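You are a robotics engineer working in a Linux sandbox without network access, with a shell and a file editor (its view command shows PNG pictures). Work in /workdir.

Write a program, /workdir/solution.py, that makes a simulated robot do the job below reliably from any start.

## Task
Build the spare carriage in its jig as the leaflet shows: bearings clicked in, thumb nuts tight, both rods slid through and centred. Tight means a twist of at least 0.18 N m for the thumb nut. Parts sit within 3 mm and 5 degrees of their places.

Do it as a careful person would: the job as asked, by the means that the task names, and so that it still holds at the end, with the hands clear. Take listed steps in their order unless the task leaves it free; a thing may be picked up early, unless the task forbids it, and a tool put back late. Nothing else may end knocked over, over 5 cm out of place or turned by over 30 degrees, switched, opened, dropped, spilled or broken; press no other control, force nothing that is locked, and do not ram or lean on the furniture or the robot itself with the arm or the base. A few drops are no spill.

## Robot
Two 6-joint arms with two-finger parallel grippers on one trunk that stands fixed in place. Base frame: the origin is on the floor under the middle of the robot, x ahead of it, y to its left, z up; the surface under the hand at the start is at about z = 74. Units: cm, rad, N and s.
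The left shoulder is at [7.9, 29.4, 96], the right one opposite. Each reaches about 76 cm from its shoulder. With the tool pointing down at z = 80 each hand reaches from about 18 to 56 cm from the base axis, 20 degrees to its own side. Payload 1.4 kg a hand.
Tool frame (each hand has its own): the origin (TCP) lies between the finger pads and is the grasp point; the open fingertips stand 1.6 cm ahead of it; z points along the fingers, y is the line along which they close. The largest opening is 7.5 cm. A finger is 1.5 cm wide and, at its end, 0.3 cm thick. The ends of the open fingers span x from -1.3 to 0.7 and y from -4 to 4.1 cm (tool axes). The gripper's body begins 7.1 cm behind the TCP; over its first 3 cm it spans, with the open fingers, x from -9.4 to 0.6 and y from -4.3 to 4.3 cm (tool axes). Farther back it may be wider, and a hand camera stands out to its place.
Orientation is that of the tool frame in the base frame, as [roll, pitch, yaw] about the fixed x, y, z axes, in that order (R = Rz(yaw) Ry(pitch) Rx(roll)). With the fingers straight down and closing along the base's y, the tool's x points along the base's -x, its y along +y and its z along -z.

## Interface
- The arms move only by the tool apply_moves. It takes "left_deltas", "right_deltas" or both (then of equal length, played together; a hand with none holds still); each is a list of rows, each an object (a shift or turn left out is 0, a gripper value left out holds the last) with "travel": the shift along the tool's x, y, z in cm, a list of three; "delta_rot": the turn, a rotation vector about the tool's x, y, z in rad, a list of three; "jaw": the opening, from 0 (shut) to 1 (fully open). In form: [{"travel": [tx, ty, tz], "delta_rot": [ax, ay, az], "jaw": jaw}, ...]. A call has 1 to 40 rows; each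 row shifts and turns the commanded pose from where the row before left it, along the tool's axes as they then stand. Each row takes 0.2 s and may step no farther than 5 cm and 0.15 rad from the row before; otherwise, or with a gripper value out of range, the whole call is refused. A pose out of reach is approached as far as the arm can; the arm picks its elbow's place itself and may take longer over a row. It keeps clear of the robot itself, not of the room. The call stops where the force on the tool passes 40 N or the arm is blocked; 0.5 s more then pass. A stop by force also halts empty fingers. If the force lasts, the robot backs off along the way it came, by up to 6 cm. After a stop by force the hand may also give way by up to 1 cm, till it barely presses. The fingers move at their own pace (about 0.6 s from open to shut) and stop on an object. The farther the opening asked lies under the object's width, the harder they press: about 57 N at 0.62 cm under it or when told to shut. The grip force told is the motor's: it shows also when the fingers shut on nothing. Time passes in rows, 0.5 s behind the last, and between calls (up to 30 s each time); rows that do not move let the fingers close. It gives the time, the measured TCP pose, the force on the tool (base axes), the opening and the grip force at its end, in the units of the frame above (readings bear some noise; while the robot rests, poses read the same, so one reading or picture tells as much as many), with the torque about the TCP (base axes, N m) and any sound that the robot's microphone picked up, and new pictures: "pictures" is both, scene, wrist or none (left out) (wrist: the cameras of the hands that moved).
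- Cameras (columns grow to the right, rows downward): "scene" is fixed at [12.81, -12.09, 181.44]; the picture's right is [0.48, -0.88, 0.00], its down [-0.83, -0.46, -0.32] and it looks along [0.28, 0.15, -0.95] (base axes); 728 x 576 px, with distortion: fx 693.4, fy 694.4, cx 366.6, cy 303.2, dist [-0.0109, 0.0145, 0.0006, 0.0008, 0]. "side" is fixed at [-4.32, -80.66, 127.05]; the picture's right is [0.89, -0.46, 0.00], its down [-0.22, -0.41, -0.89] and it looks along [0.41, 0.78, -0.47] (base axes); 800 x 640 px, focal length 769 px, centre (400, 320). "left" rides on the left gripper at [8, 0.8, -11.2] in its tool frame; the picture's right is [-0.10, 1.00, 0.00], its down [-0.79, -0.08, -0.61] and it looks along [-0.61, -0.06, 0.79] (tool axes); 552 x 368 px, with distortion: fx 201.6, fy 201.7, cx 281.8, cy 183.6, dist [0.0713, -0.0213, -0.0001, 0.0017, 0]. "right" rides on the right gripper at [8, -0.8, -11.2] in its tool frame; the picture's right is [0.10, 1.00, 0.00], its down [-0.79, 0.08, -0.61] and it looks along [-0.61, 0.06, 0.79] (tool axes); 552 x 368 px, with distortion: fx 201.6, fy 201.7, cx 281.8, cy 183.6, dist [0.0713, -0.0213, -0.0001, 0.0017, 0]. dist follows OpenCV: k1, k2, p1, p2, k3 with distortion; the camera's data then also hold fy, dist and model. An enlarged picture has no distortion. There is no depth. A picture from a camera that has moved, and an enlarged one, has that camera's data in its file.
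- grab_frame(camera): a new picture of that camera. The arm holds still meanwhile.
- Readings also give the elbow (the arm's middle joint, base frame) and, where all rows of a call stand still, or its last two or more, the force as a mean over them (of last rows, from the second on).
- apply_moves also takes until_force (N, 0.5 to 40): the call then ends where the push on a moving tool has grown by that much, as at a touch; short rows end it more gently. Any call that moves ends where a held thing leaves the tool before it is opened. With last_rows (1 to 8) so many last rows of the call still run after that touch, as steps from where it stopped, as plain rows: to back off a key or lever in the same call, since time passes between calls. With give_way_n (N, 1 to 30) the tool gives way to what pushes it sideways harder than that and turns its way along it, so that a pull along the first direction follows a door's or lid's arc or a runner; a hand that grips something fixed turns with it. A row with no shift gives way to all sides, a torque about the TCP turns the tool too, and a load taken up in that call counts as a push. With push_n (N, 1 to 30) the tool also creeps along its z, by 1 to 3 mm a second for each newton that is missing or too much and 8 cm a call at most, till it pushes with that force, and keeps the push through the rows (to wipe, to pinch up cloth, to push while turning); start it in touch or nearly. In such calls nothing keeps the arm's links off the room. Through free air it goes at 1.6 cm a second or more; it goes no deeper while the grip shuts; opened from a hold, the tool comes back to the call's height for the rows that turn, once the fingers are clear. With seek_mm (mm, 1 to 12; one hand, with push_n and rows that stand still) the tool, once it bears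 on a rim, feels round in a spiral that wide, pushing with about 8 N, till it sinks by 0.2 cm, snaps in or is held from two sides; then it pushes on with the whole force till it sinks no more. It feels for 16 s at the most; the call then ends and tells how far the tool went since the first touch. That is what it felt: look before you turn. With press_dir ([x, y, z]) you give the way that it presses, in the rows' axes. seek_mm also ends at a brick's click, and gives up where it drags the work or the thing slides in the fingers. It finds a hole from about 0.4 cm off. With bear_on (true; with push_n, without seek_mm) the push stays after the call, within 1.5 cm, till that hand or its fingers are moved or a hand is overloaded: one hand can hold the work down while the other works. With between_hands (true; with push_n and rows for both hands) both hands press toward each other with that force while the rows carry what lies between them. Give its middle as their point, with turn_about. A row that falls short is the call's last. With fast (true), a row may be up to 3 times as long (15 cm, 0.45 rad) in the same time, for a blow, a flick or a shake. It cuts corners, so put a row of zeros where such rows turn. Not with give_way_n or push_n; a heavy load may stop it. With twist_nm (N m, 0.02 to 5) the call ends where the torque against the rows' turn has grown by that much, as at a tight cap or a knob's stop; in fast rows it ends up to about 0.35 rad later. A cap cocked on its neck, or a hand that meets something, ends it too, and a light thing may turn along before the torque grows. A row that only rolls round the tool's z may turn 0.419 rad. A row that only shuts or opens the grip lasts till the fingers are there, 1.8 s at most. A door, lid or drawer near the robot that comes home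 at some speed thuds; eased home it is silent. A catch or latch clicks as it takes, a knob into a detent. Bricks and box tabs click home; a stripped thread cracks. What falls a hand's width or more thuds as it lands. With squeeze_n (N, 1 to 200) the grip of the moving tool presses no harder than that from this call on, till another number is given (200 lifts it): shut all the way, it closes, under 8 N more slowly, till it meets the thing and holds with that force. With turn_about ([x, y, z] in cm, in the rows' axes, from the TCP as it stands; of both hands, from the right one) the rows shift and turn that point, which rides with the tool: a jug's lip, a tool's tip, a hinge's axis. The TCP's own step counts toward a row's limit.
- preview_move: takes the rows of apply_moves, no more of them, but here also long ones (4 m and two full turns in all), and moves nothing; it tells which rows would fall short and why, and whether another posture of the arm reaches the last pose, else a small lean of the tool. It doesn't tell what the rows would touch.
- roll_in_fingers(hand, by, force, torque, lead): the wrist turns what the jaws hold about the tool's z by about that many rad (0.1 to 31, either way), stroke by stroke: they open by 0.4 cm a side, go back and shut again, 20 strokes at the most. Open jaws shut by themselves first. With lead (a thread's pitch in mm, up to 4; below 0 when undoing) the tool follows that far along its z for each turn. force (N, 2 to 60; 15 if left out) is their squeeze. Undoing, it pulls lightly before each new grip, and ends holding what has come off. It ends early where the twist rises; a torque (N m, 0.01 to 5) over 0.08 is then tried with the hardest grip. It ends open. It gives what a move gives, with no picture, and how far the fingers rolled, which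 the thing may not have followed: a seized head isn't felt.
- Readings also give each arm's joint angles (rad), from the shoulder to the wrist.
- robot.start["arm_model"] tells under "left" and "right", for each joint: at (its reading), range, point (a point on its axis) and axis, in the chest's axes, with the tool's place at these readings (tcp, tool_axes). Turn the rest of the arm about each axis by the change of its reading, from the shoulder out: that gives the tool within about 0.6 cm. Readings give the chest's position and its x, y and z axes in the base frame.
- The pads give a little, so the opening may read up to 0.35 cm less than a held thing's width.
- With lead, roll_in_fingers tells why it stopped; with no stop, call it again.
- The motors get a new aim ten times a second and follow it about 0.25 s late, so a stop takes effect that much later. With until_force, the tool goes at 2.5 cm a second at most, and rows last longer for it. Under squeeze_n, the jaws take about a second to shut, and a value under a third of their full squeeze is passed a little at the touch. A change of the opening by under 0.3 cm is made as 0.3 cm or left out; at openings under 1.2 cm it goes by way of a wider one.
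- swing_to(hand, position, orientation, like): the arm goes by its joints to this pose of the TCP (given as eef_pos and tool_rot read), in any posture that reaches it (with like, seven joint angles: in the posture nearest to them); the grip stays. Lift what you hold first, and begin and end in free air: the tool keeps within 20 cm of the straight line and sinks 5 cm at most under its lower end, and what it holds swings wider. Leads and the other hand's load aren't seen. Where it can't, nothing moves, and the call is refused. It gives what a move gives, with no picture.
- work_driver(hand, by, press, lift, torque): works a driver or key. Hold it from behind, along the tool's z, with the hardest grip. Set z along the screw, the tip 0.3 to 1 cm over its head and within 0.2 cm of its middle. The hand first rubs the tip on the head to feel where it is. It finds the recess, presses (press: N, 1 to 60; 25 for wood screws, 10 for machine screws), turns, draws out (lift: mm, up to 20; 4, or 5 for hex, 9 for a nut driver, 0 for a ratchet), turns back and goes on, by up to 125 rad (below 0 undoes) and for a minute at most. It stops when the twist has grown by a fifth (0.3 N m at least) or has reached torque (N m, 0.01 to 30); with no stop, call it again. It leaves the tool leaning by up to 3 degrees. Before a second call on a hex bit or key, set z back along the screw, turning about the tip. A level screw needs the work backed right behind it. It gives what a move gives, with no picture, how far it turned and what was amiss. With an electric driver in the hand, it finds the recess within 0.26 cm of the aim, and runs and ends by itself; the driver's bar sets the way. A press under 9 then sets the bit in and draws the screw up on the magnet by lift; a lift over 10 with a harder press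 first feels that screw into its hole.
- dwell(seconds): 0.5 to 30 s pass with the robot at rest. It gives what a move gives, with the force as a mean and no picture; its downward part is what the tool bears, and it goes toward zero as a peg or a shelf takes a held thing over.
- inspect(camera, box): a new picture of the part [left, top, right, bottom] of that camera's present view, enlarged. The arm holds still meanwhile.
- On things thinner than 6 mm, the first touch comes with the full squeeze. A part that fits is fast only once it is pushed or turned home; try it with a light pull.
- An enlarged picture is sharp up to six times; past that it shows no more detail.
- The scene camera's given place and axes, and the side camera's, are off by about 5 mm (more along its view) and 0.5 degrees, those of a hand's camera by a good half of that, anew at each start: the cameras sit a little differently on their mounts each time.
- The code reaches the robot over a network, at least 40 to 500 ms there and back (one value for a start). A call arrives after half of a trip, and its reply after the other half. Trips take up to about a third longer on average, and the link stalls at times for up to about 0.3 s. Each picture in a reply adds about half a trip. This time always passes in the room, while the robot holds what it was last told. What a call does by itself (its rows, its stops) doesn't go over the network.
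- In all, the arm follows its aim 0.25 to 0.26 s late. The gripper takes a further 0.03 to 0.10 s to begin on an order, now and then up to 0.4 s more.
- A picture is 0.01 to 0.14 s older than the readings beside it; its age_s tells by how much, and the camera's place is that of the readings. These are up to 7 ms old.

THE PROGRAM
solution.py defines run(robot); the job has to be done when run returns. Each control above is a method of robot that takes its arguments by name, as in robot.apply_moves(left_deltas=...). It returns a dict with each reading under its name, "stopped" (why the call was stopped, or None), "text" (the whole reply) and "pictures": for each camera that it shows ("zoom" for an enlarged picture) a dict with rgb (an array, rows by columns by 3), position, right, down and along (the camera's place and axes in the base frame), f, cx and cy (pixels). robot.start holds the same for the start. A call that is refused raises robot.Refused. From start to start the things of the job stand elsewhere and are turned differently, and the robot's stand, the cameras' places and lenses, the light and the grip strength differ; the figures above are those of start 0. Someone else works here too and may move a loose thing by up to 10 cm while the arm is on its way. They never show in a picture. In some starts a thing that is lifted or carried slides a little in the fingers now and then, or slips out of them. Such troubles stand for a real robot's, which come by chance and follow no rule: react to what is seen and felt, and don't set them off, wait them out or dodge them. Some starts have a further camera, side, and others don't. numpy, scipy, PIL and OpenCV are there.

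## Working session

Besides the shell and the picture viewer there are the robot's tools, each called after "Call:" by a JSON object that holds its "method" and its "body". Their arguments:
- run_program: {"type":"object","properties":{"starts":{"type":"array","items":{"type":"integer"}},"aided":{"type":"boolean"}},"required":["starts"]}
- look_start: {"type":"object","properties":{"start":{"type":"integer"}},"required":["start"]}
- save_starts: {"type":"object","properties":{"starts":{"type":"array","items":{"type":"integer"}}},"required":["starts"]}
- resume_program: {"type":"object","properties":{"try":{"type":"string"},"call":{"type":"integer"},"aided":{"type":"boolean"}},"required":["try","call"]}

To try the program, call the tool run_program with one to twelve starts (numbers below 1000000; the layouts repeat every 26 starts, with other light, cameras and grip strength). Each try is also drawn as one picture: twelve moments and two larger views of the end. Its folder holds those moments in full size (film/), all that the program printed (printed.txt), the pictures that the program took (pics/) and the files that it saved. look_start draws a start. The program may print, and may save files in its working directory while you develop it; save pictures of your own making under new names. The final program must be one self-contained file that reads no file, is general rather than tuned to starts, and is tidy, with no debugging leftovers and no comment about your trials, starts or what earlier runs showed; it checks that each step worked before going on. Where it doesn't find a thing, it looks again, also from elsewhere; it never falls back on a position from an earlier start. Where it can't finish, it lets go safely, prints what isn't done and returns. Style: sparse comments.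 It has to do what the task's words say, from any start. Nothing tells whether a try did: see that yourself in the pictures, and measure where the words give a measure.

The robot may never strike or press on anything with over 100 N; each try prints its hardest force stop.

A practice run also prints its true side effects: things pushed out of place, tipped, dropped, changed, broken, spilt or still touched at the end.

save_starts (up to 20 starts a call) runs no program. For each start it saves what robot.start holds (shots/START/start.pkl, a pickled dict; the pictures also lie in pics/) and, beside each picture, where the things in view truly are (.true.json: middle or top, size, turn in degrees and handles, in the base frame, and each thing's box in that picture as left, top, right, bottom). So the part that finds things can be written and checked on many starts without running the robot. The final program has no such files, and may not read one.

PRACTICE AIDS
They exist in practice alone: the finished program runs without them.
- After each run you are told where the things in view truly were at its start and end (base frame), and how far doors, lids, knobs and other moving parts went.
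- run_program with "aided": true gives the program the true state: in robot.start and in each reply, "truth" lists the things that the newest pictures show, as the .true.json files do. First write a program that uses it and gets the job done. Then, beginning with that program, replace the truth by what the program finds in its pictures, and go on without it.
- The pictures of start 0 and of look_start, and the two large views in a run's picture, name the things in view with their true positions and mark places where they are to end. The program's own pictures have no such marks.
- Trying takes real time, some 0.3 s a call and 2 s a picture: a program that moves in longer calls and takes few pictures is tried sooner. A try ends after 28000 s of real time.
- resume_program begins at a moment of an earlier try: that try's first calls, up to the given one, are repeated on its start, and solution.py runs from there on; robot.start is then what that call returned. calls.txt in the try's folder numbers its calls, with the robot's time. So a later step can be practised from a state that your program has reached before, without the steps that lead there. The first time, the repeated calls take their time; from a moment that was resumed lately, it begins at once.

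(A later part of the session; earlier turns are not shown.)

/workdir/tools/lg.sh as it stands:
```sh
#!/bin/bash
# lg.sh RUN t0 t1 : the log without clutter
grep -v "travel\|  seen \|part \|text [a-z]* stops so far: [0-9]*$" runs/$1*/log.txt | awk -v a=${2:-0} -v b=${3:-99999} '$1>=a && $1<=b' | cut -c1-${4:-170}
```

```bash
cd /workdir && grep -v "travel\|text [a-z]* stops so far: [0-9]*$" runs/027_start7281/log.txt | awk '/CHECKPOINT nut/{n++} n==2' | grep -v "regrip\|turn .* False\|seen at nut" | head -90 | cut -c1-150
```

```text
  1250 c753 CHECKPOINT nut call 753
  1283 c776 part nut [57.01 -4.73 74.65] [0. 0. 1.] 1.87
  1283 c776 plan nut [57.01 -4.73 74.65] [0. 0. 1.] right margin 1.00 merit 2.66 z [ 0.56  0.1  -0.82] y [-0.17  0.98  0.  ]
  1291 c778 glimpse 0.53 436 [-0.09  0.19  0.11]
  1291 c778   seen nut [57.35 -5.65 74.65] [-0. -0. -1.] [  0.94   0.88 109.     2.01]
  1291 c778 plan nut [57.35 -5.65 74.65] [-0. -0. -1.] right margin None merit -1.14 z [ 0.78 -0.14 -0.62] y [0.17 0.98 0.  ]
  1294 c780 glimpse 0.80 295 [-0.22  0.15  0.04]
  1294 c780   seen nut [57.01 -5.79 74.65] [-0.  0. -1.] [  0.96   0.75 108.     1.89]
  1294 c780 plan nut [57.01 -5.79 74.65] [-0.  0. -1.] right margin None merit -1.16 z [ 0.68 -0.39 -0.62] y [0.5  0.87 0.  ]
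  1298 c783 measure nut 0.85 105 [0.1  0.17 0.08] [ 0.01 -0.   -1.  ]
  1302 c786 at grip [-0.06 -0.08 -0.11]
  1305 c787 shut 0.00 of 2.60
  1308 c789 plan nut [57.11 -5.62 74.65] [ 0.  0. -1.] left margin None merit -0.83 z [ 0.39 -0.68 -0.62] y [0.87 0.5  0.  ]
  1323 c793 glimpse 0.77 267 [ 0.11 -0.55 -0.22]
  1323 c793   seen nut [58.29 -5.58 74.65] [ 0. -0. -1.] [  0.9    0.81 114.     1.83]
  1323 c793 plan nut [58.29 -5.58 74.65] [ 0. -0. -1.] left margin None merit -1.19 z [ 0.38 -0.66 -0.64] y [0.87 0.5  0.  ]
  1327 c796 measure nut 0.80 104 [-0.14  0.18  0.24] [ 0. -0. -1.]
  1336 c803 at grip [-0.01  0.03 -0.46]
  1339 c805 shut 0.00 of 2.60
  1342 c807 plan nut [58.16 -5.4  74.65] [ 0. -0. -1.] right margin None merit -1.39 z [ 0.73  0.   -0.68] y [0. 1. 0.]
  1358 c811 glimpse 0.56 382 [-0.4   0.23  0.18]
  1358 c811   seen nut [58.62 -6.49 74.65] [-0.  0. -1.] [  0.91   0.75 112.     1.84]
  1358 c811 plan nut [58.62 -6.49 74.65] [-0.  0. -1.] left margin None merit -2.66 z [ 0.26 -0.72 -0.64] y [0.94 0.34 0.  ]
  1373 c815 glimpse 0.80 363 [ 0.14 -0.5  -0.24]
  1373 c815   seen nut [58.82 -5.87 74.65] [ 0. -0. -1.] [  0.91   0.81 113.     1.86]
  1373 c815 plan nut [58.82 -5.87 74.65] [ 0. -0. -1.] left margin None merit -2.35 z [ 0.38 -0.66 -0.64] y [0.87 0.5  0.  ]
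  1378 c818 measure nut 0.81 105 [-0.13  0.07  0.22] [-0.   -0.01 -1.  ]
  1385 c824 at grip [ 0.1   0.18 -0.89]
  1389 c826 shut 0.03 of 2.60
  1392 c828 plan nut [58.7  -5.8  74.65] [-0. -0. -1.] right margin None merit -1.97 z [ 0.68 -0.39 -0.62] y [0.5  0.87 0.  ]
  1407 c832 glimpse 0.78 347 [-0.03  0.08  0.03]
  1407 c832   seen nut [58.88 -6.42 74.65] [-0. -0. -1.] [  0.86   0.77 108.     1.82]
  1442 c854 part nut [58.75 -5.1  75.44] [-0.68  0.46  0.58] 1.67
  1486 c882 part nut [59.15 -6.51 74.65] [-0.  0.  1.] 1.86
  1486 c882 plan nut [59.15 -6.51 74.65] [-0.  0.  1.] left margin None merit 1.11 z [ 0.26 -0.72 -0.64] y [0.94 0.34 0.  ]
  1501 c886 glimpse 0.80 367 [ 0.11 -0.43 -0.23]
  1501 c886   seen nut [59.16 -6.01 74.65] [ 0. -0. -1.] [  0.93   0.78 110.     1.87]
  1501 c886 plan nut [59.16 -6.01 74.65] [ 0. -0. -1.] left margin None merit -3.38 z [ 0.38 -0.66 -0.64] y [0.87 0.5  0.  ]
  1505 c889 measure nut 0.77 102 [-0.18  0.07  0.23] [ 0.   -0.01 -1.  ]
  1511 c893 at grip [-0.2   0.09 -0.9 ]
  1514 c895 shut 0.00 of 2.60
  1518 c897 plan nut [58.98 -5.94 74.65] [-0.  0. -1.] right margin None merit -2.13 z [ 0.68 -0.39 -0.62] y [0.5  0.87 0.  ]
  1532 c901 glimpse 0.73 325 [0.03 0.08 0.04]
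  1532 c901   seen nut [59.41 -6.45 74.65] [ 0. -0. -1.] [  0.85   0.77 103.     1.8 ]
  1532 c901 plan nut [59.41 -6.45 74.65] [ 0. -0. -1.] left margin None merit -4.79 z [ 0.26 -0.72 -0.64] y [0.94 0.34 0.  ]
  1548 c905 glimpse 0.80 357 [ 0.08 -0.5  -0.35]
  1548 c905   seen nut [59.54 -5.84 74.65] [ 0. -0. -1.] [  0.9    0.77 113.     1.81]
  1548 c905 plan nut [59.54 -5.84 74.65] [ 0. -0. -1.] left margin None merit -1.58 z [ 0.68 -0.39 -0.62] y [0.5  0.87 0.  ]
  1553 c907 glimpse 0.72 277 [0.17 0.3  0.2 ]
  1553 c907   seen nut [59.15 -6.17 74.65] [ 0. -0. -1.] [  0.86   0.75 107.     1.78]
  1553 c907 plan nut [59.15 -6.17 74.65] [ 0. -0. -1.] left margin None merit -4.73 z [ 0.38 -0.66 -0.64] y [0.87 0.5  0.  ]
  1557 c909 glimpse 0.79 304 [-0.04 -0.21 -0.14]
  1557 c909   seen nut [59.42 -5.87 74.65] [ 0.  0. -1.] [  0.87   0.79 114.     1.78]
  1557 c909 plan nut [59.42 -5.87 74.65] [ 0.  0. -1.] left margin None merit -1.48 z [ 0.68 -0.39 -0.62] y [0.5  0.87 0.  ]
  1564 c913 measure nut 0.86 105 [-0.1  -0.2   0.33] [ 0.01 -0.   -1.  ]
  1571 c918 at grip [-0.54  0.36 -1.39]
  1574 c920 shut 0.00 of 2.60
  1606 c942 part nut [59.24 -5.17 75.42] [-0.62  0.46  0.63] 1.61
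  1651 c970 part nut [59.55 -6.47 74.65] [ 0. -0.  1.] 1.98
  1651 c970 plan nut [59.55 -6.47 74.65] [ 0. -0.  1.] left margin None merit 0.06 z [ 0.26 -0.72 -0.64] y [0.94 0.34 0.  ]
  1666 c974 glimpse 0.78 359 [ 0.12 -0.43 -0.24]
  1666 c974   seen nut [59.56 -5.93 74.65] [ 0.  0. -1.] [  0.93   0.8  115.     1.86]
  1666 c974 plan nut [59.56 -5.93 74.65] [ 0.  0. -1.] left margin None merit -2.65 z [ 0.68 -0.39 -0.62] y [0.5  0.87 0.  ]
  1670 c976 glimpse 0.71 301 [0.14 0.19 0.06]
  1670 c976   seen nut [59.13 -6.13 74.65] [-0.  0. -1.] [  0.83   0.77 104.     1.74]
  1670 c976 plan nut [59.13 -6.13 74.65] [-0.  0. -1.] left margin None merit -4.68 z [ 0.38 -0.66 -0.64] y [0.87 0.5  0.  ]
  1674 c978 glimpse 0.78 293 [-0.04 -0.2  -0.07]
  1674 c978   seen nut [59.42 -5.86 74.65] [-0.  0. -1.] [  0.87   0.75 115.     1.73]
  1674 c978 plan nut [59.42 -5.86 74.65] [-0.  0. -1.] left margin None merit -2.46 z [ 0.68 -0.39 -0.62] y [0.5  0.87 0.  ]
  1681 c982 measure nut 0.86 104 [-0.1  -0.15  0.28] [ 0.01 -0.01 -1.  ]
  1690 c989 at grip [-0.48  0.36 -1.43]
  1693 c991 shut 0.00 of 2.60
  1696 c993 plan nut [59.33 -6.01 74.65] [ 0.  0. -1.] left margin None merit -4.27 z [ 0.38 -0.66 -0.64] y [0.87 0.5  0.  ]
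  1699 c995 glimpse 0.79 335 [ 0.02 -0.03 -0.25]
  1699 c995   seen nut [59.37 -5.8  74.65] [-0.  0. -1.] [  0.92   0.81 110.     1.84]
  1699 c995 plan nut [59.37 -5.8  74.65] [-0.  0. -1.] left margin None merit -3.49 z [ 0.68 -0.39 -0.62] y [0.5  0.87 0.  ]
  1703 c997 glimpse 0.71 301 [-0.03  0.28  0.05]
  1703 c997   seen nut [59.26 -6.23 74.65] [ 0.  0. -1.] [  0.87   0.8  109.     1.84]
  1703 c997 plan nut [59.26 -6.23 74.65] [ 0.  0. -1.] left margin None merit -4.82 z [ 0.38 -0.66 -0.64] y [0.87 0.5  0.  ]
  1708 c1000 glimpse 0.80 281 [ 0.   -0.25 -0.07]
  1708 c1000   seen nut [59.43 -5.87 74.65] [ 0. -0. -1.] [  0.86   0.78 113.     1.75]
  1708 c1000 plan nut [59.43 -5.87 74.65] [ 0. -0. -1.] left margin None merit -3.47 z [ 0.68 -0.39 -0.62] y [0.5  0.87 0.  ]
  1715 c1004 measure nut 0.88 106 [-0.23 -0.1   0.31] [ 0.  0. -1.]
  1723 c1010 at grip [-0.47  0.4  -1.38]
  1726 c1012 shut 0.00 of 2.60
  1729 c1014 plan nut [59.2  -5.97 74.65] [ 0. -0. -1.] left margin None merit -4.25 z [ 0.38 -0.66 -0.64] y [0.87 0.5  0.  ]
  1732 c1016 glimpse 0.79 351 [-0.01 -0.03 -0.34]
  1732 c1016   seen nut [59.43 -5.91 74.65] [ 0.  0. -1.] [  0.86   0.79 111.     1.76]
  1732 c1016 plan nut [59.43 -5.91 74.65] [ 0.  0. -1.] left margin None merit -4.27 z [ 0.38 -0.66 -0.64] y [0.87 0.5  0.  ]
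  1736 c1019 measure nut 0.84 101 [-0.02 -0.11  0.17] [ 0.   -0.02 -1.  ]
```

```bash
cd /workdir && ls runs | grep 027 && wc -l src/*.py && bash tools/lg.sh 027_start7290 0 800 220 | head -150
```

```text
027_start6242
027_start6260
027_start7280
027_start7281
027_start7283
027_start7285
027_start7289
027_start7290
027_start7291
027_start7294
027_start7296
027_start7301
   163 src/a_geom.py
   305 src/b_vision.py
   106 src/c_models.py
   300 src/d_arm.py
   376 src/e_find.py
   164 src/f_plan.py
   383 src/g_bench.py
   353 src/h_fetch.py
   518 src/i_job.py
  2668 total
     9 c9 jig 0.83 356
    13 c11 sight right doubt 0.35 sup 0.92 881 [ 0.24  0.11  0.02 -0.18 -0.5   0.06]
    16 c13 sight right doubt 0.17 sup 0.88 847 [-0.03 -0.2  -0.17  0.32 -0.3  -0.19]
    21 c15 sight right doubt 0.16 sup 0.89 822 [-0.02  0.02  0.32  0.06 -0.2  -0.01]
    25 c17 sight right doubt 0.10 sup 0.85 962 [ 0.09  0.05 -0.68  0.12 -0.34 -0.19]
    28 c19 sight right doubt 0.07 sup 0.81 551 [-0.09 -0.09  0.16 -0.15 -0.12 -0.26]
    49 c32 sight left doubt 3.04 sup 0.94 810 [-2.37 -0.96 -0.23 -0.1  -0.55 -1.38]
    53 c34 sight left doubt 0.17 sup 0.91 935 [ 0.01 -0.01 -0.07  0.12  0.18  0.15]
    57 c36 sight left doubt 0.22 sup 0.90 966 [-0.22  0.   -0.04  0.26  0.2  -0.18]
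    61 c38 sight left doubt 0.18 sup 0.95 920 [-0.02  0.08  0.08  0.04  0.27  0.02]
    65 c40 sight left doubt 0.10 sup 0.96 775 [-0.04 -0.19  0.06 -0.01  0.03  0.14]
    76 c49 fixtures [('jig', 0.0, array([59.86,  6.3 ])), ('parts board', 0.89, array([61.5, 31.5])), ('cover rest', 0.87, array([43.25, 24.  ])), ('rod rest', 0.79, array([ 50.5 , -21.75])), ('leaflet', 0.93, array([80.
    76 c49 CHECKPOINT bearing call 49
    76 c49 plan bearing [57.79 24.74 75.68] [-0.89  0.44 -0.12] left margin 1.00 merit 1.71 z [ 0.34  0.69 -0.64] y [-0.9   0.45  0.  ]
    91 c51 refit parts board [0.79 0.79 0.33 0.79 0.24 0.37] 266 own 0.79 266 [ 0.25  0.21  0.02  0.54 -0.43 -2.39]
    91 c51 plan bearing [57.75 24.65 75.7 ] [-0.88  0.46 -0.13] left margin 1.00 merit 1.62 z [ 0.35  0.68 -0.64] y [-0.89  0.46  0.  ]
    95 c54 measure bearing 0.90 197 [-0.08 -0.09  0.22] [-0.89  0.44 -0.11]
   101 c59 at grip [ 0.09 -0.05  0.25]
   103 c60 shut 2.37 of 2.40
   105 c62 held bearing 0.91 146 1 [-0.11 -0.01  0.14  1.86  1.04 -0.36] w 2.37
   105 c62 CHECKPOINT held call 62
   111 c64 sight left doubt 0.09 sup 0.94 715 [ 0.08  0.02 -0.09  0.11  0.36  0.21]
   111 c65 held bearing 0.78 156 1 [ 0.07 -0.   -0.11 -0.29 -1.85 -0.31] w 2.37
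   114 c68 held bearing 0.88 125 1 [-0.08 -0.03  0.12 -0.72  3.44 -0.42] w 2.37
   114 c69 register [0.82] 959 [ 0.05  0.   -0.05 -0.03 -0.05  0.07]
   114 c69 line up [-0.07  0.02 -1.72]
   123 c76 on clip [-0.09  0.04 -0.12]
   126 c78 CHECKPOINT let go call 78
   126 c79 seen at bearing [0.64 0.63] 104 [-0.06  0.03  0.1   0.43  0.06  1.68]
   126 c79 click left 35.00 64.17
   129 c81 sight left doubt 0.08 sup 0.92 655 [ 0.09  0.03 -0.05 -0.07  0.14 -0.05]
   135 c85 press 6  [ 0.08 -0.03  0.04] [0.2, -0.8, 8.3] [-0.    0.07  0.04  0.05 -0.01 -0.  ]
   136 c86 press 14  [ 0.23 -0.02  0.36] [-1.9, -1.3, 16.6] [-0.01  0.12  0.07  0.1  -0.02  0.  ]
   138 c87 press 16  [ 0.28 -0.02  0.46] [-1.8, -1.0, 20.1] [-0.01  0.13  0.07  0.11 -0.03 -0.  ]
   139 c88    text left heard: snap
   139 c88 press 18 snap [ 0.34 -0.04  0.58] [-2.4, -1.0, 21.2] [-0.01  0.15  0.08  0.1  -0.03  0.  ]
   142 c90 CHECKPOINT bearing call 90
   142 c90 plan bearing [42.57 -2.49 74.84] [-0.72  0.69  0.08] right margin 1.00 merit 2.19 z [ 0.53  0.56 -0.64] y [-0.72  0.69  0.  ]
   157 c95 plan bearing [42.84 -1.99 74.75] [-0.84  0.55 -0.  ] right margin 1.00 merit 1.99 z [ 0.42  0.64 -0.64] y [-0.84  0.55  0.  ]
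   161 c98 measure bearing 0.88 240 [-0.59 -0.49  0.16] [-0.87  0.49 -0.  ]
   166 c102 at grip [-0.07 -0.02  0.  ]
   168 c103 shut 2.34 of 2.40
   170 c105 held bearing 0.94 172 1 [-0.02  0.01  0.01  0.27 -3.63 -0.13] w 2.34
   170 c105 CHECKPOINT held call 105
   175 c107 sight right doubt 0.10 sup 0.90 599 [-0.11 -0.09 -0.33  0.39 -0.41 -0.46]
   175 c108 held bearing 0.83 172 1 [ 0.    0.    0.01  0.26 -5.02  0.19] w 2.34
   178 c110 held bearing 0.86 148 1 [-0.01 -0.   -0.01 -0.06  0.41  0.22] w 2.34
   178 c111 register [0.84] 919 [ 0.06  0.11 -0.05  0.21 -0.28  0.16]
   178 c111 line up [-0.14  0.01 -1.98]
   186 c117 on clip [ 0.02  0.02 -0.14]
   190 c119 CHECKPOINT let go call 119
   190 c120 seen at bearing [0.62 0.38] 93 [ 0.    0.01 -0.11  0.09  0.05  0.78]
   190 c120 click left 44.00 66.83
   205 c125 sight left doubt 0.07 sup 0.90 523 [-0.04  0.07 -0.09  0.13  0.17 -0.21]
   210 c128 press 6  [ 0.18 -0.13  0.27] [-4.2, 1.6, 8.7] [-0.01  0.07  0.04  0.07 -0.02  0.  ]
   211 c129 press 14  [ 0.28 -0.13  0.57] [-2.4, -1.5, 16.4] [-0.02  0.12  0.07  0.1  -0.03 -0.  ]
   212 c130 press 16  [ 0.32 -0.15  0.69] [-10.8, 1.6, 19.5] [-0.02  0.13  0.07  0.11 -0.04  0.  ]
   214 c131 press 18  [ 0.33 -0.16  0.76] [-7.9, 0.6, 21.3] [-0.03  0.15  0.08  0.11 -0.04  0.  ]
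   215 c132 press 20  [ 0.32 -0.14  0.8 ] [-7.9, -0.8, 23.4] [-0.03  0.16  0.08  0.11 -0.04  0.  ]
   217 c133    text left stopped in row 4 (left hand): the arm was blocked (hand on something outside); the commanded pose is now the measured one
   221 c137 seen at bearing [0.67 0.55] 142 [-0.06  0.1  -0.15 -1.04 -0.34 -3.74]
   221 c137 click right 44.00 69.25
   236 c141 sight right doubt 0.07 sup 0.88 652 [-0.01  0.01 -0.18 -0.04  0.08 -0.14]
   242 c146 press 6  [ 0.26 -0.12  0.48] [-0.5, -0.3, 9.2] [-0.01  0.06  0.04  0.07 -0.02 -0.  ]
   244 c147 press 14  [ 0.38 -0.08  0.89] [-4.4, -0.1, 16.3] [-0.02  0.12  0.06  0.11 -0.04 -0.  ]
   246 c148 press 16  [ 0.37 -0.05  1.01] [-7.6, -0.7, 18.7] [-0.03  0.14  0.07  0.11 -0.04  0.  ]
   249 c151 glimpse 0.76 886 [ 0.16 -0.09  0.1 ]
   249 c151 NOT DONE bearing
   249 c151 plan bearing [73.69 28.87 74.75] [-0.64  0.77  0.  ] left margin 1.00 merit 1.48 z [ 0.66  0.38 -0.64] y [-0.5   0.87  0.  ]
   262 c155 refit parts board [0.9] 101 own 0.92 99 [-0.22 -0.43 -0.02 -0.    0.01 -0.18]
   262 c155 plan bearing [73.65 28.74 74.75] [-0.66  0.76 -0.  ] left margin 1.00 merit 1.41 z [ 0.66  0.39 -0.64] y [-0.51  0.86  0.  ]
   266 c158 measure bearing 0.93 147 [-0.11 -0.11 -0.08] [-0.67  0.75  0.01]
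   269 c160 at grip [-0.03 -0.02  0.06]
   270 c161 shut 2.34 of 2.40
   272 c163 held bearing 0.90 122 1 [-0.06  0.    0.05 -0.46 -0.63 -0.66] w 2.34
   272 c163 CHECKPOINT held call 163
   278 c165 sight left doubt 0.06 sup 0.90 504 [-0.02  0.1  -0.04  0.13  0.46 -0.14]
   278 c166 held bearing 0.89 133 1 [ 0.01  0.   -0.01  0.43 15.63  0.15] w 2.34
   280 c168 held bearing 0.83 123 1 [ 0.02  0.01 -0.02 -0.89  5.91 -0.53] w 2.34
   280 c169 register [0.78] 949 [ 0.04 -0.02 -0.02  0.05 -0.23  0.34]
   280 c169 line up [ 0.02 -0.07 -1.82]
   292 c178 on clip [-0.9   0.41 -0.84]
   294 c180 held bearing 0.84 111 15 [-0.18 -0.05  0.22  0.04 -0.14  0.23] w 2.34
   294 c181 register [0.73] 1152 [-0.13 -0.03  0.02  0.06 -0.01 -0.62]
   294 c181 line up [-1.1   0.27 -0.7 ]
   297 c184 held bearing 0.72 124 8 [ 0.15  0.04 -0.19 -0.12 -3.15 -0.1 ] w 2.34
   297 c185 register [0.75] 1159 [ 0.03 -0.02 -0.03 -0.07  0.11  0.04]
   297 c185 line up [-0.14 -0.08 -0.9 ]
   310 c194 on clip [-0.78  0.41 -0.99]
   311 c196 held bearing 0.75 122 1 [ 0.01  0.   -0.02  0.19  3.71  0.1 ] w 2.34
   311 c197 register [0.75] 1173 [-0.04 -0.06 -0.01  0.13  0.03 -0.16]
   311 c197 line up [-0.13  0.12 -0.9 ]
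   323 c206 on clip [-0.83  0.37 -1.02]
   327 c209 seen at bearing [0.7  0.72] 122 [-0.17  0.11  0.1   0.15  0.3  -0.54]
   327 c209 stage [43.71  1.99 76.1 ] [-0.01  1.    0.02]
   341 c216 plan bearing [64.09  2.74 77.35] [-0.01  1.    0.  ] left margin 1.00 merit 1.72 z [ 0.77  0.01 -0.64] y [-0.01  1.    0.  ]
   346 c218 glimpse 0.88 755 [-0.08 -0.04  0.05]
   346 c219 measure bearing 0.71 155 [ 0.1  -0.   -0.07] [-0.01  1.   -0.  ]
   346 c219 plan bearing [64.2   2.74 77.35] [-0.01  1.    0.  ] left margin 1.00 merit 1.73 z [ 0.77  0.01 -0.64] y [-0.01  1.    0.  ]
   350 c222 measure bearing 0.72 157 [-0.23  0.04  0.1 ] [-0.  1.  0.]
   354 c225 at grip [ 0.07 -0.02 -0.04]
   356 c226 shut 2.34 of 2.40
   358 c228 held bearing 0.87 140 1 [-0.11 -0.01  0.01  0.78 10.49 -1.61] w 2.34
   358 c228 CHECKPOINT held call 228
   360 c230 sight left doubt 0.05 sup 0.91 485 [-0.04  0.07 -0.15  0.21 -0.02 -0.31]
   360 c231 held bearing 0.90 128 1 [ 0.01  0.   -0.02  0.3  11.13  0.08] w 2.34
   362 c233 held bearing 0.94 135 1 [ -0.02  -0.01   0.05  -0.12 -16.34  -0.03] w 2.34
   362 c234 register [0.84] 908 [ 0.06  0.1  -0.11  0.33 -0.3   0.23]
   362 c234 line up [ 0.14  0.09 -1.6 ]
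   369 c239 on clip [-0.03  0.02 -0.07]
   374 c241 CHECKPOINT let go call 241
   374 c242 seen at bearing [0.7  0.52] 127 [-0.05 -0.03 -0.17 -1.48 -0.01 -0.95]
   374 c242 click left 44.00 66.83
   376 c244 sight left doubt 0.05 sup 0.92 568 [ 0.05  0.09 -0.05 -0.13 -0.1  -0.18]
   385 c251 press 6  [0.17 0.1  0.32] [2.9, -3.5, 8.9] [-0.01  0.06  0.04  0.07 -0.02 -0.  ]
   386 c252 press 14  [0.3  0.05 0.66] [-1.7, -3.4, 16.8] [-0.02  0.12  0.06  0.11 -0.03  0.  ]
   388 c253 press 16  [0.28 0.04 0.74] [-4.3, -2.4, 19.8] [-0.02  0.13  0.07  0.11 -0.04  0.  ]
   389 c254 press 18  [0.29 0.04 0.82] [-5.9, -1.1, 21.0] [-0.03  0.15  0.07  0.1  -0.04  0.  ]
   391 c255 press 20  [0.28 0.03 0.87] [-8.3, -0.3, 24.5] [-0.03  0.16  0.08  0.1  -0.03  0.  ]
   392 c256 press 22  [ 0.36 -0.01  1.04] [-8.0, -0.7, 25.5] [-0.03  0.17  0.08  0.1  -0.03  0.  ]
   396 c259 glimpse 0.74 871 [0.14 0.15 0.03]
   396 c259 NOT DONE bearing
   396 c259 plan bearing [43.54  1.92 74.75] [-0.02  1.    0.  ] left margin 1.00 merit 2.18 z [ 0.77  0.01 -0.64] y [-0.02  1.    0.  ]
   402 c261 plan bearing [44.69  1.83 74.75] [ 0.23  0.97 -0.  ] left margin 1.00 merit 2.01 z [ 0.75 -0.17 -0.64] y [0.23 0.97 0.  ]
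   406 c264 measure bearing 0.77 230 [ 0.09  0.   -0.06] [ 0.26  0.96 -0.1 ]
   409 c266 at grip [ 0.04  0.12 -0.02]
   411 c267 shut 2.34 of 2.40
   413 c269 held bearing 0.85 116 6 [-0.41 -0.01  0.61  1.34  0.01 -1.64] w 2.34
   413 c269 CHECKPOINT held call 269
   419 c272 sight left doubt 0.05 sup 0.87 483 [ 0.13  0.13  0.03  0.1   0.19 -0.06]
   419 c273 held bearing 0.75 131 1 [ 0.02 -0.   -0.07  0.89 -5.25  0.33] w 2.34
   422 c275 held bearing 0.84 127 1 [ 0.06 -0.01 -0.09 -0.34  0.1  -0.06] w 2.34
   422 c276 register [0.79] 886 [-0.02 -0.14 -0.06 -0.   -0.15  0.29]
   422 c276 line up [ 0.06 -0.07 -1.98]
   431 c283 on clip [-0.27  0.18 -0.76]
   432 c285 held bearing 0.80 122 20 [-0.31  0.01  0.45  0.76  2.08  0.14] w 2.34
   432 c286 register [0.77] 1035 [ 0.08  0.07  0.05  0.05 -0.35  0.14]
   432 c286 line up [-0.38  0.07 -0.36]
   435 c288 held bearing 0.78 131 1 [ 0.09 -0.01  0.12 -0.    2.69  0.62] w 2.34
   435 c289 register [0.81] 1043 [-0.04 -0.06 -0.02  0.02  0.21 -0.1 ]
   435 c289 line up [ 0.02 -0.09 -0.94]
   446 c298 on clip [-0.02  0.05 -0.11]
   450 c300 CHECKPOINT let go call 300
   450 c301 seen at bearing [0.55 0.44] 143 [ 0.05 -0.07 -0.15 -0.32 -0.3   1.66]
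   450 c301 click left 44.00 66.83
   452 c303 sight left doubt 0.04 sup 0.88 518 [ 0.05  0.08 -0.01  0.07  0.31 -0.16]
   460 c309 press 6  [ 0.23 -0.24  0.27] [0.8, -0.7, 7.7] [-0.01  0.07  0.03  0.07 -0.02  0.  ]
   461 c310 press 14  [ 0.34 -0.2   0.59] [-0.8, -3.2, 17.1] [-0.02  0.12  0.07  0.11 -0.03  0.  ]
   463 c311 press 16  [ 0.39 -0.23  0.69] [-5.1, -0.6, 18.8] [-0.02  0.14  0.07  0.11 -0.04  0.  ]
   464 c312 press 18  [ 0.41 -0.24  0.75] [-6.4, 0.1, 21.5] [-0.03  0.15  0.08  0.11 -0.04  0.  ]
```

```bash
cd /workdir && bash tools/lg.sh 027_start7290 464 800 200 | head -120
```

```text
   464 c312 press 18  [ 0.41 -0.24  0.75] [-6.4, 0.1, 21.5] [-0.03  0.15  0.08  0.11 -0.04  0.  ]
   466 c313 press 20  [ 0.41 -0.24  0.83] [-10.1, 0.5, 24.0] [-0.03  0.16  0.08  0.1  -0.04  0.  ]
   467 c314 press 22  [ 0.46 -0.27  0.95] [-8.7, -0.9, 26.0] [-0.03  0.17  0.08  0.1  -0.04  0.  ]
   469 c315    text left heard: snap | stopped in row 4 (left hand): the arm was blocked (hand on something outside); the commanded pose is now the measured one
   473 c318 CHECKPOINT bearing call 318
   473 c318 plan bearing [51.01 29.62 74.75] [0.62 0.79 0.  ] left margin 1.00 merit 2.45 z [ 0.2  -0.16 -0.97] y [0.62 0.79 0.  ]
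   479 c320 refit parts board [0.88] 109 own 0.87 109 [ 0.22  0.    0.01  0.    0.   -0.36]
   479 c320 refit cover [0.68 0.68 0.67 0.68 0.68 0.7 ] 159 own 0.76 143 [ 0.2   0.21 -0.05  0.13 -0.08  0.37]
   479 c320 plan bearing [51.17 29.56 74.75] [0.67 0.74 0.  ] left margin 1.00 merit 2.39 z [ 0.19 -0.17 -0.97] y [0.67 0.74 0.  ]
   483 c323 measure bearing 0.89 146 [-0.24  0.17 -0.12] [0.62 0.78 0.  ]
   487 c326 at grip [-0.1  -0.01 -0.07]
   488 c327 shut 2.34 of 2.40
   491 c329 held bearing 0.79 123 1 [-0.02  0.01 -0.06 -0.74  3.49 -0.77] w 2.34
   491 c329 CHECKPOINT held call 329
   494 c331 sight left doubt 0.04 sup 0.80 795 [-0.05  0.02  0.13 -0.31  0.17 -0.17]
   494 c332 held bearing 0.84 147 1 [-0.03  0.01  0.05  0.09  2.94  0.61] w 2.34
   497 c334 held bearing 0.83 122 1 [ 0.   -0.02 -0.01 -0.06  3.02 -0.37] w 2.34
   497 c335 register [0.84] 1170 [-0.01  0.01 -0.    0.02  0.06  0.22]
   497 c335 line up [-0.13 -0.04 -1.69]
   504 c340 on clip [ 0.01 -0.01 -0.09]
   508 c342 CHECKPOINT let go call 342
   508 c343 seen at bearing [0.79 0.62] 144 [-0.05  0.01  0.22  0.33  0.05 -0.31]
   508 c343 click left 20.00 56.71
   510 c345 sight left doubt 0.04 sup 0.81 865 [-0.02  0.02  0.08  0.02  0.05 -0.06]
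   517 c350 press 6  [ 0.1  -0.09  0.  ] [-0.7, 0.8, 10.3] [-0.    0.06  0.03  0.   -0.    0.  ]
   519 c351    text left heard: snap
   519 c351 press 14 snap [ 0.12 -0.1   0.21] [2.9, -2.6, 18.3] [-0.    0.11  0.05  0.01 -0.    0.  ]
   522 c353 CHECKPOINT bearing call 353
   767 c501 STUCK no bearing could be found
   783 c505 CHECKPOINT idler call 505
   783 c505 plan idler [50.59 22.22 74.7 ] [-0.  0.  1.] left margin 1.00 merit 2.56 z [ 0.49 -0.09 -0.87] y [0.17 0.98 0.  ]
   790 c508 refit parts board [0.39 0.95] 82 own 0.95 82 [1.02 0.03 0.04 0.11 0.03 0.15]
   790 c508 refit cover [0.99] 114 own 1.00 111 [ 0.02 -0.15 -0.02  0.01  0.01  0.05]
   790 c508 plan idler [50.45 22.2  74.7 ] [-0. -0.  1.] left margin 1.00 merit 2.56 z [ 0.49 -0.09 -0.87] y [0.17 0.98 0.  ]
   794 c511 measure idler 0.91 246 [-0.03  0.04 -0.05] [-0.01 -0.    1.  ]
   797 c513 at grip [ 0.02 -0.   -0.07]
   799 c514 shut 1.62 of 1.80
```

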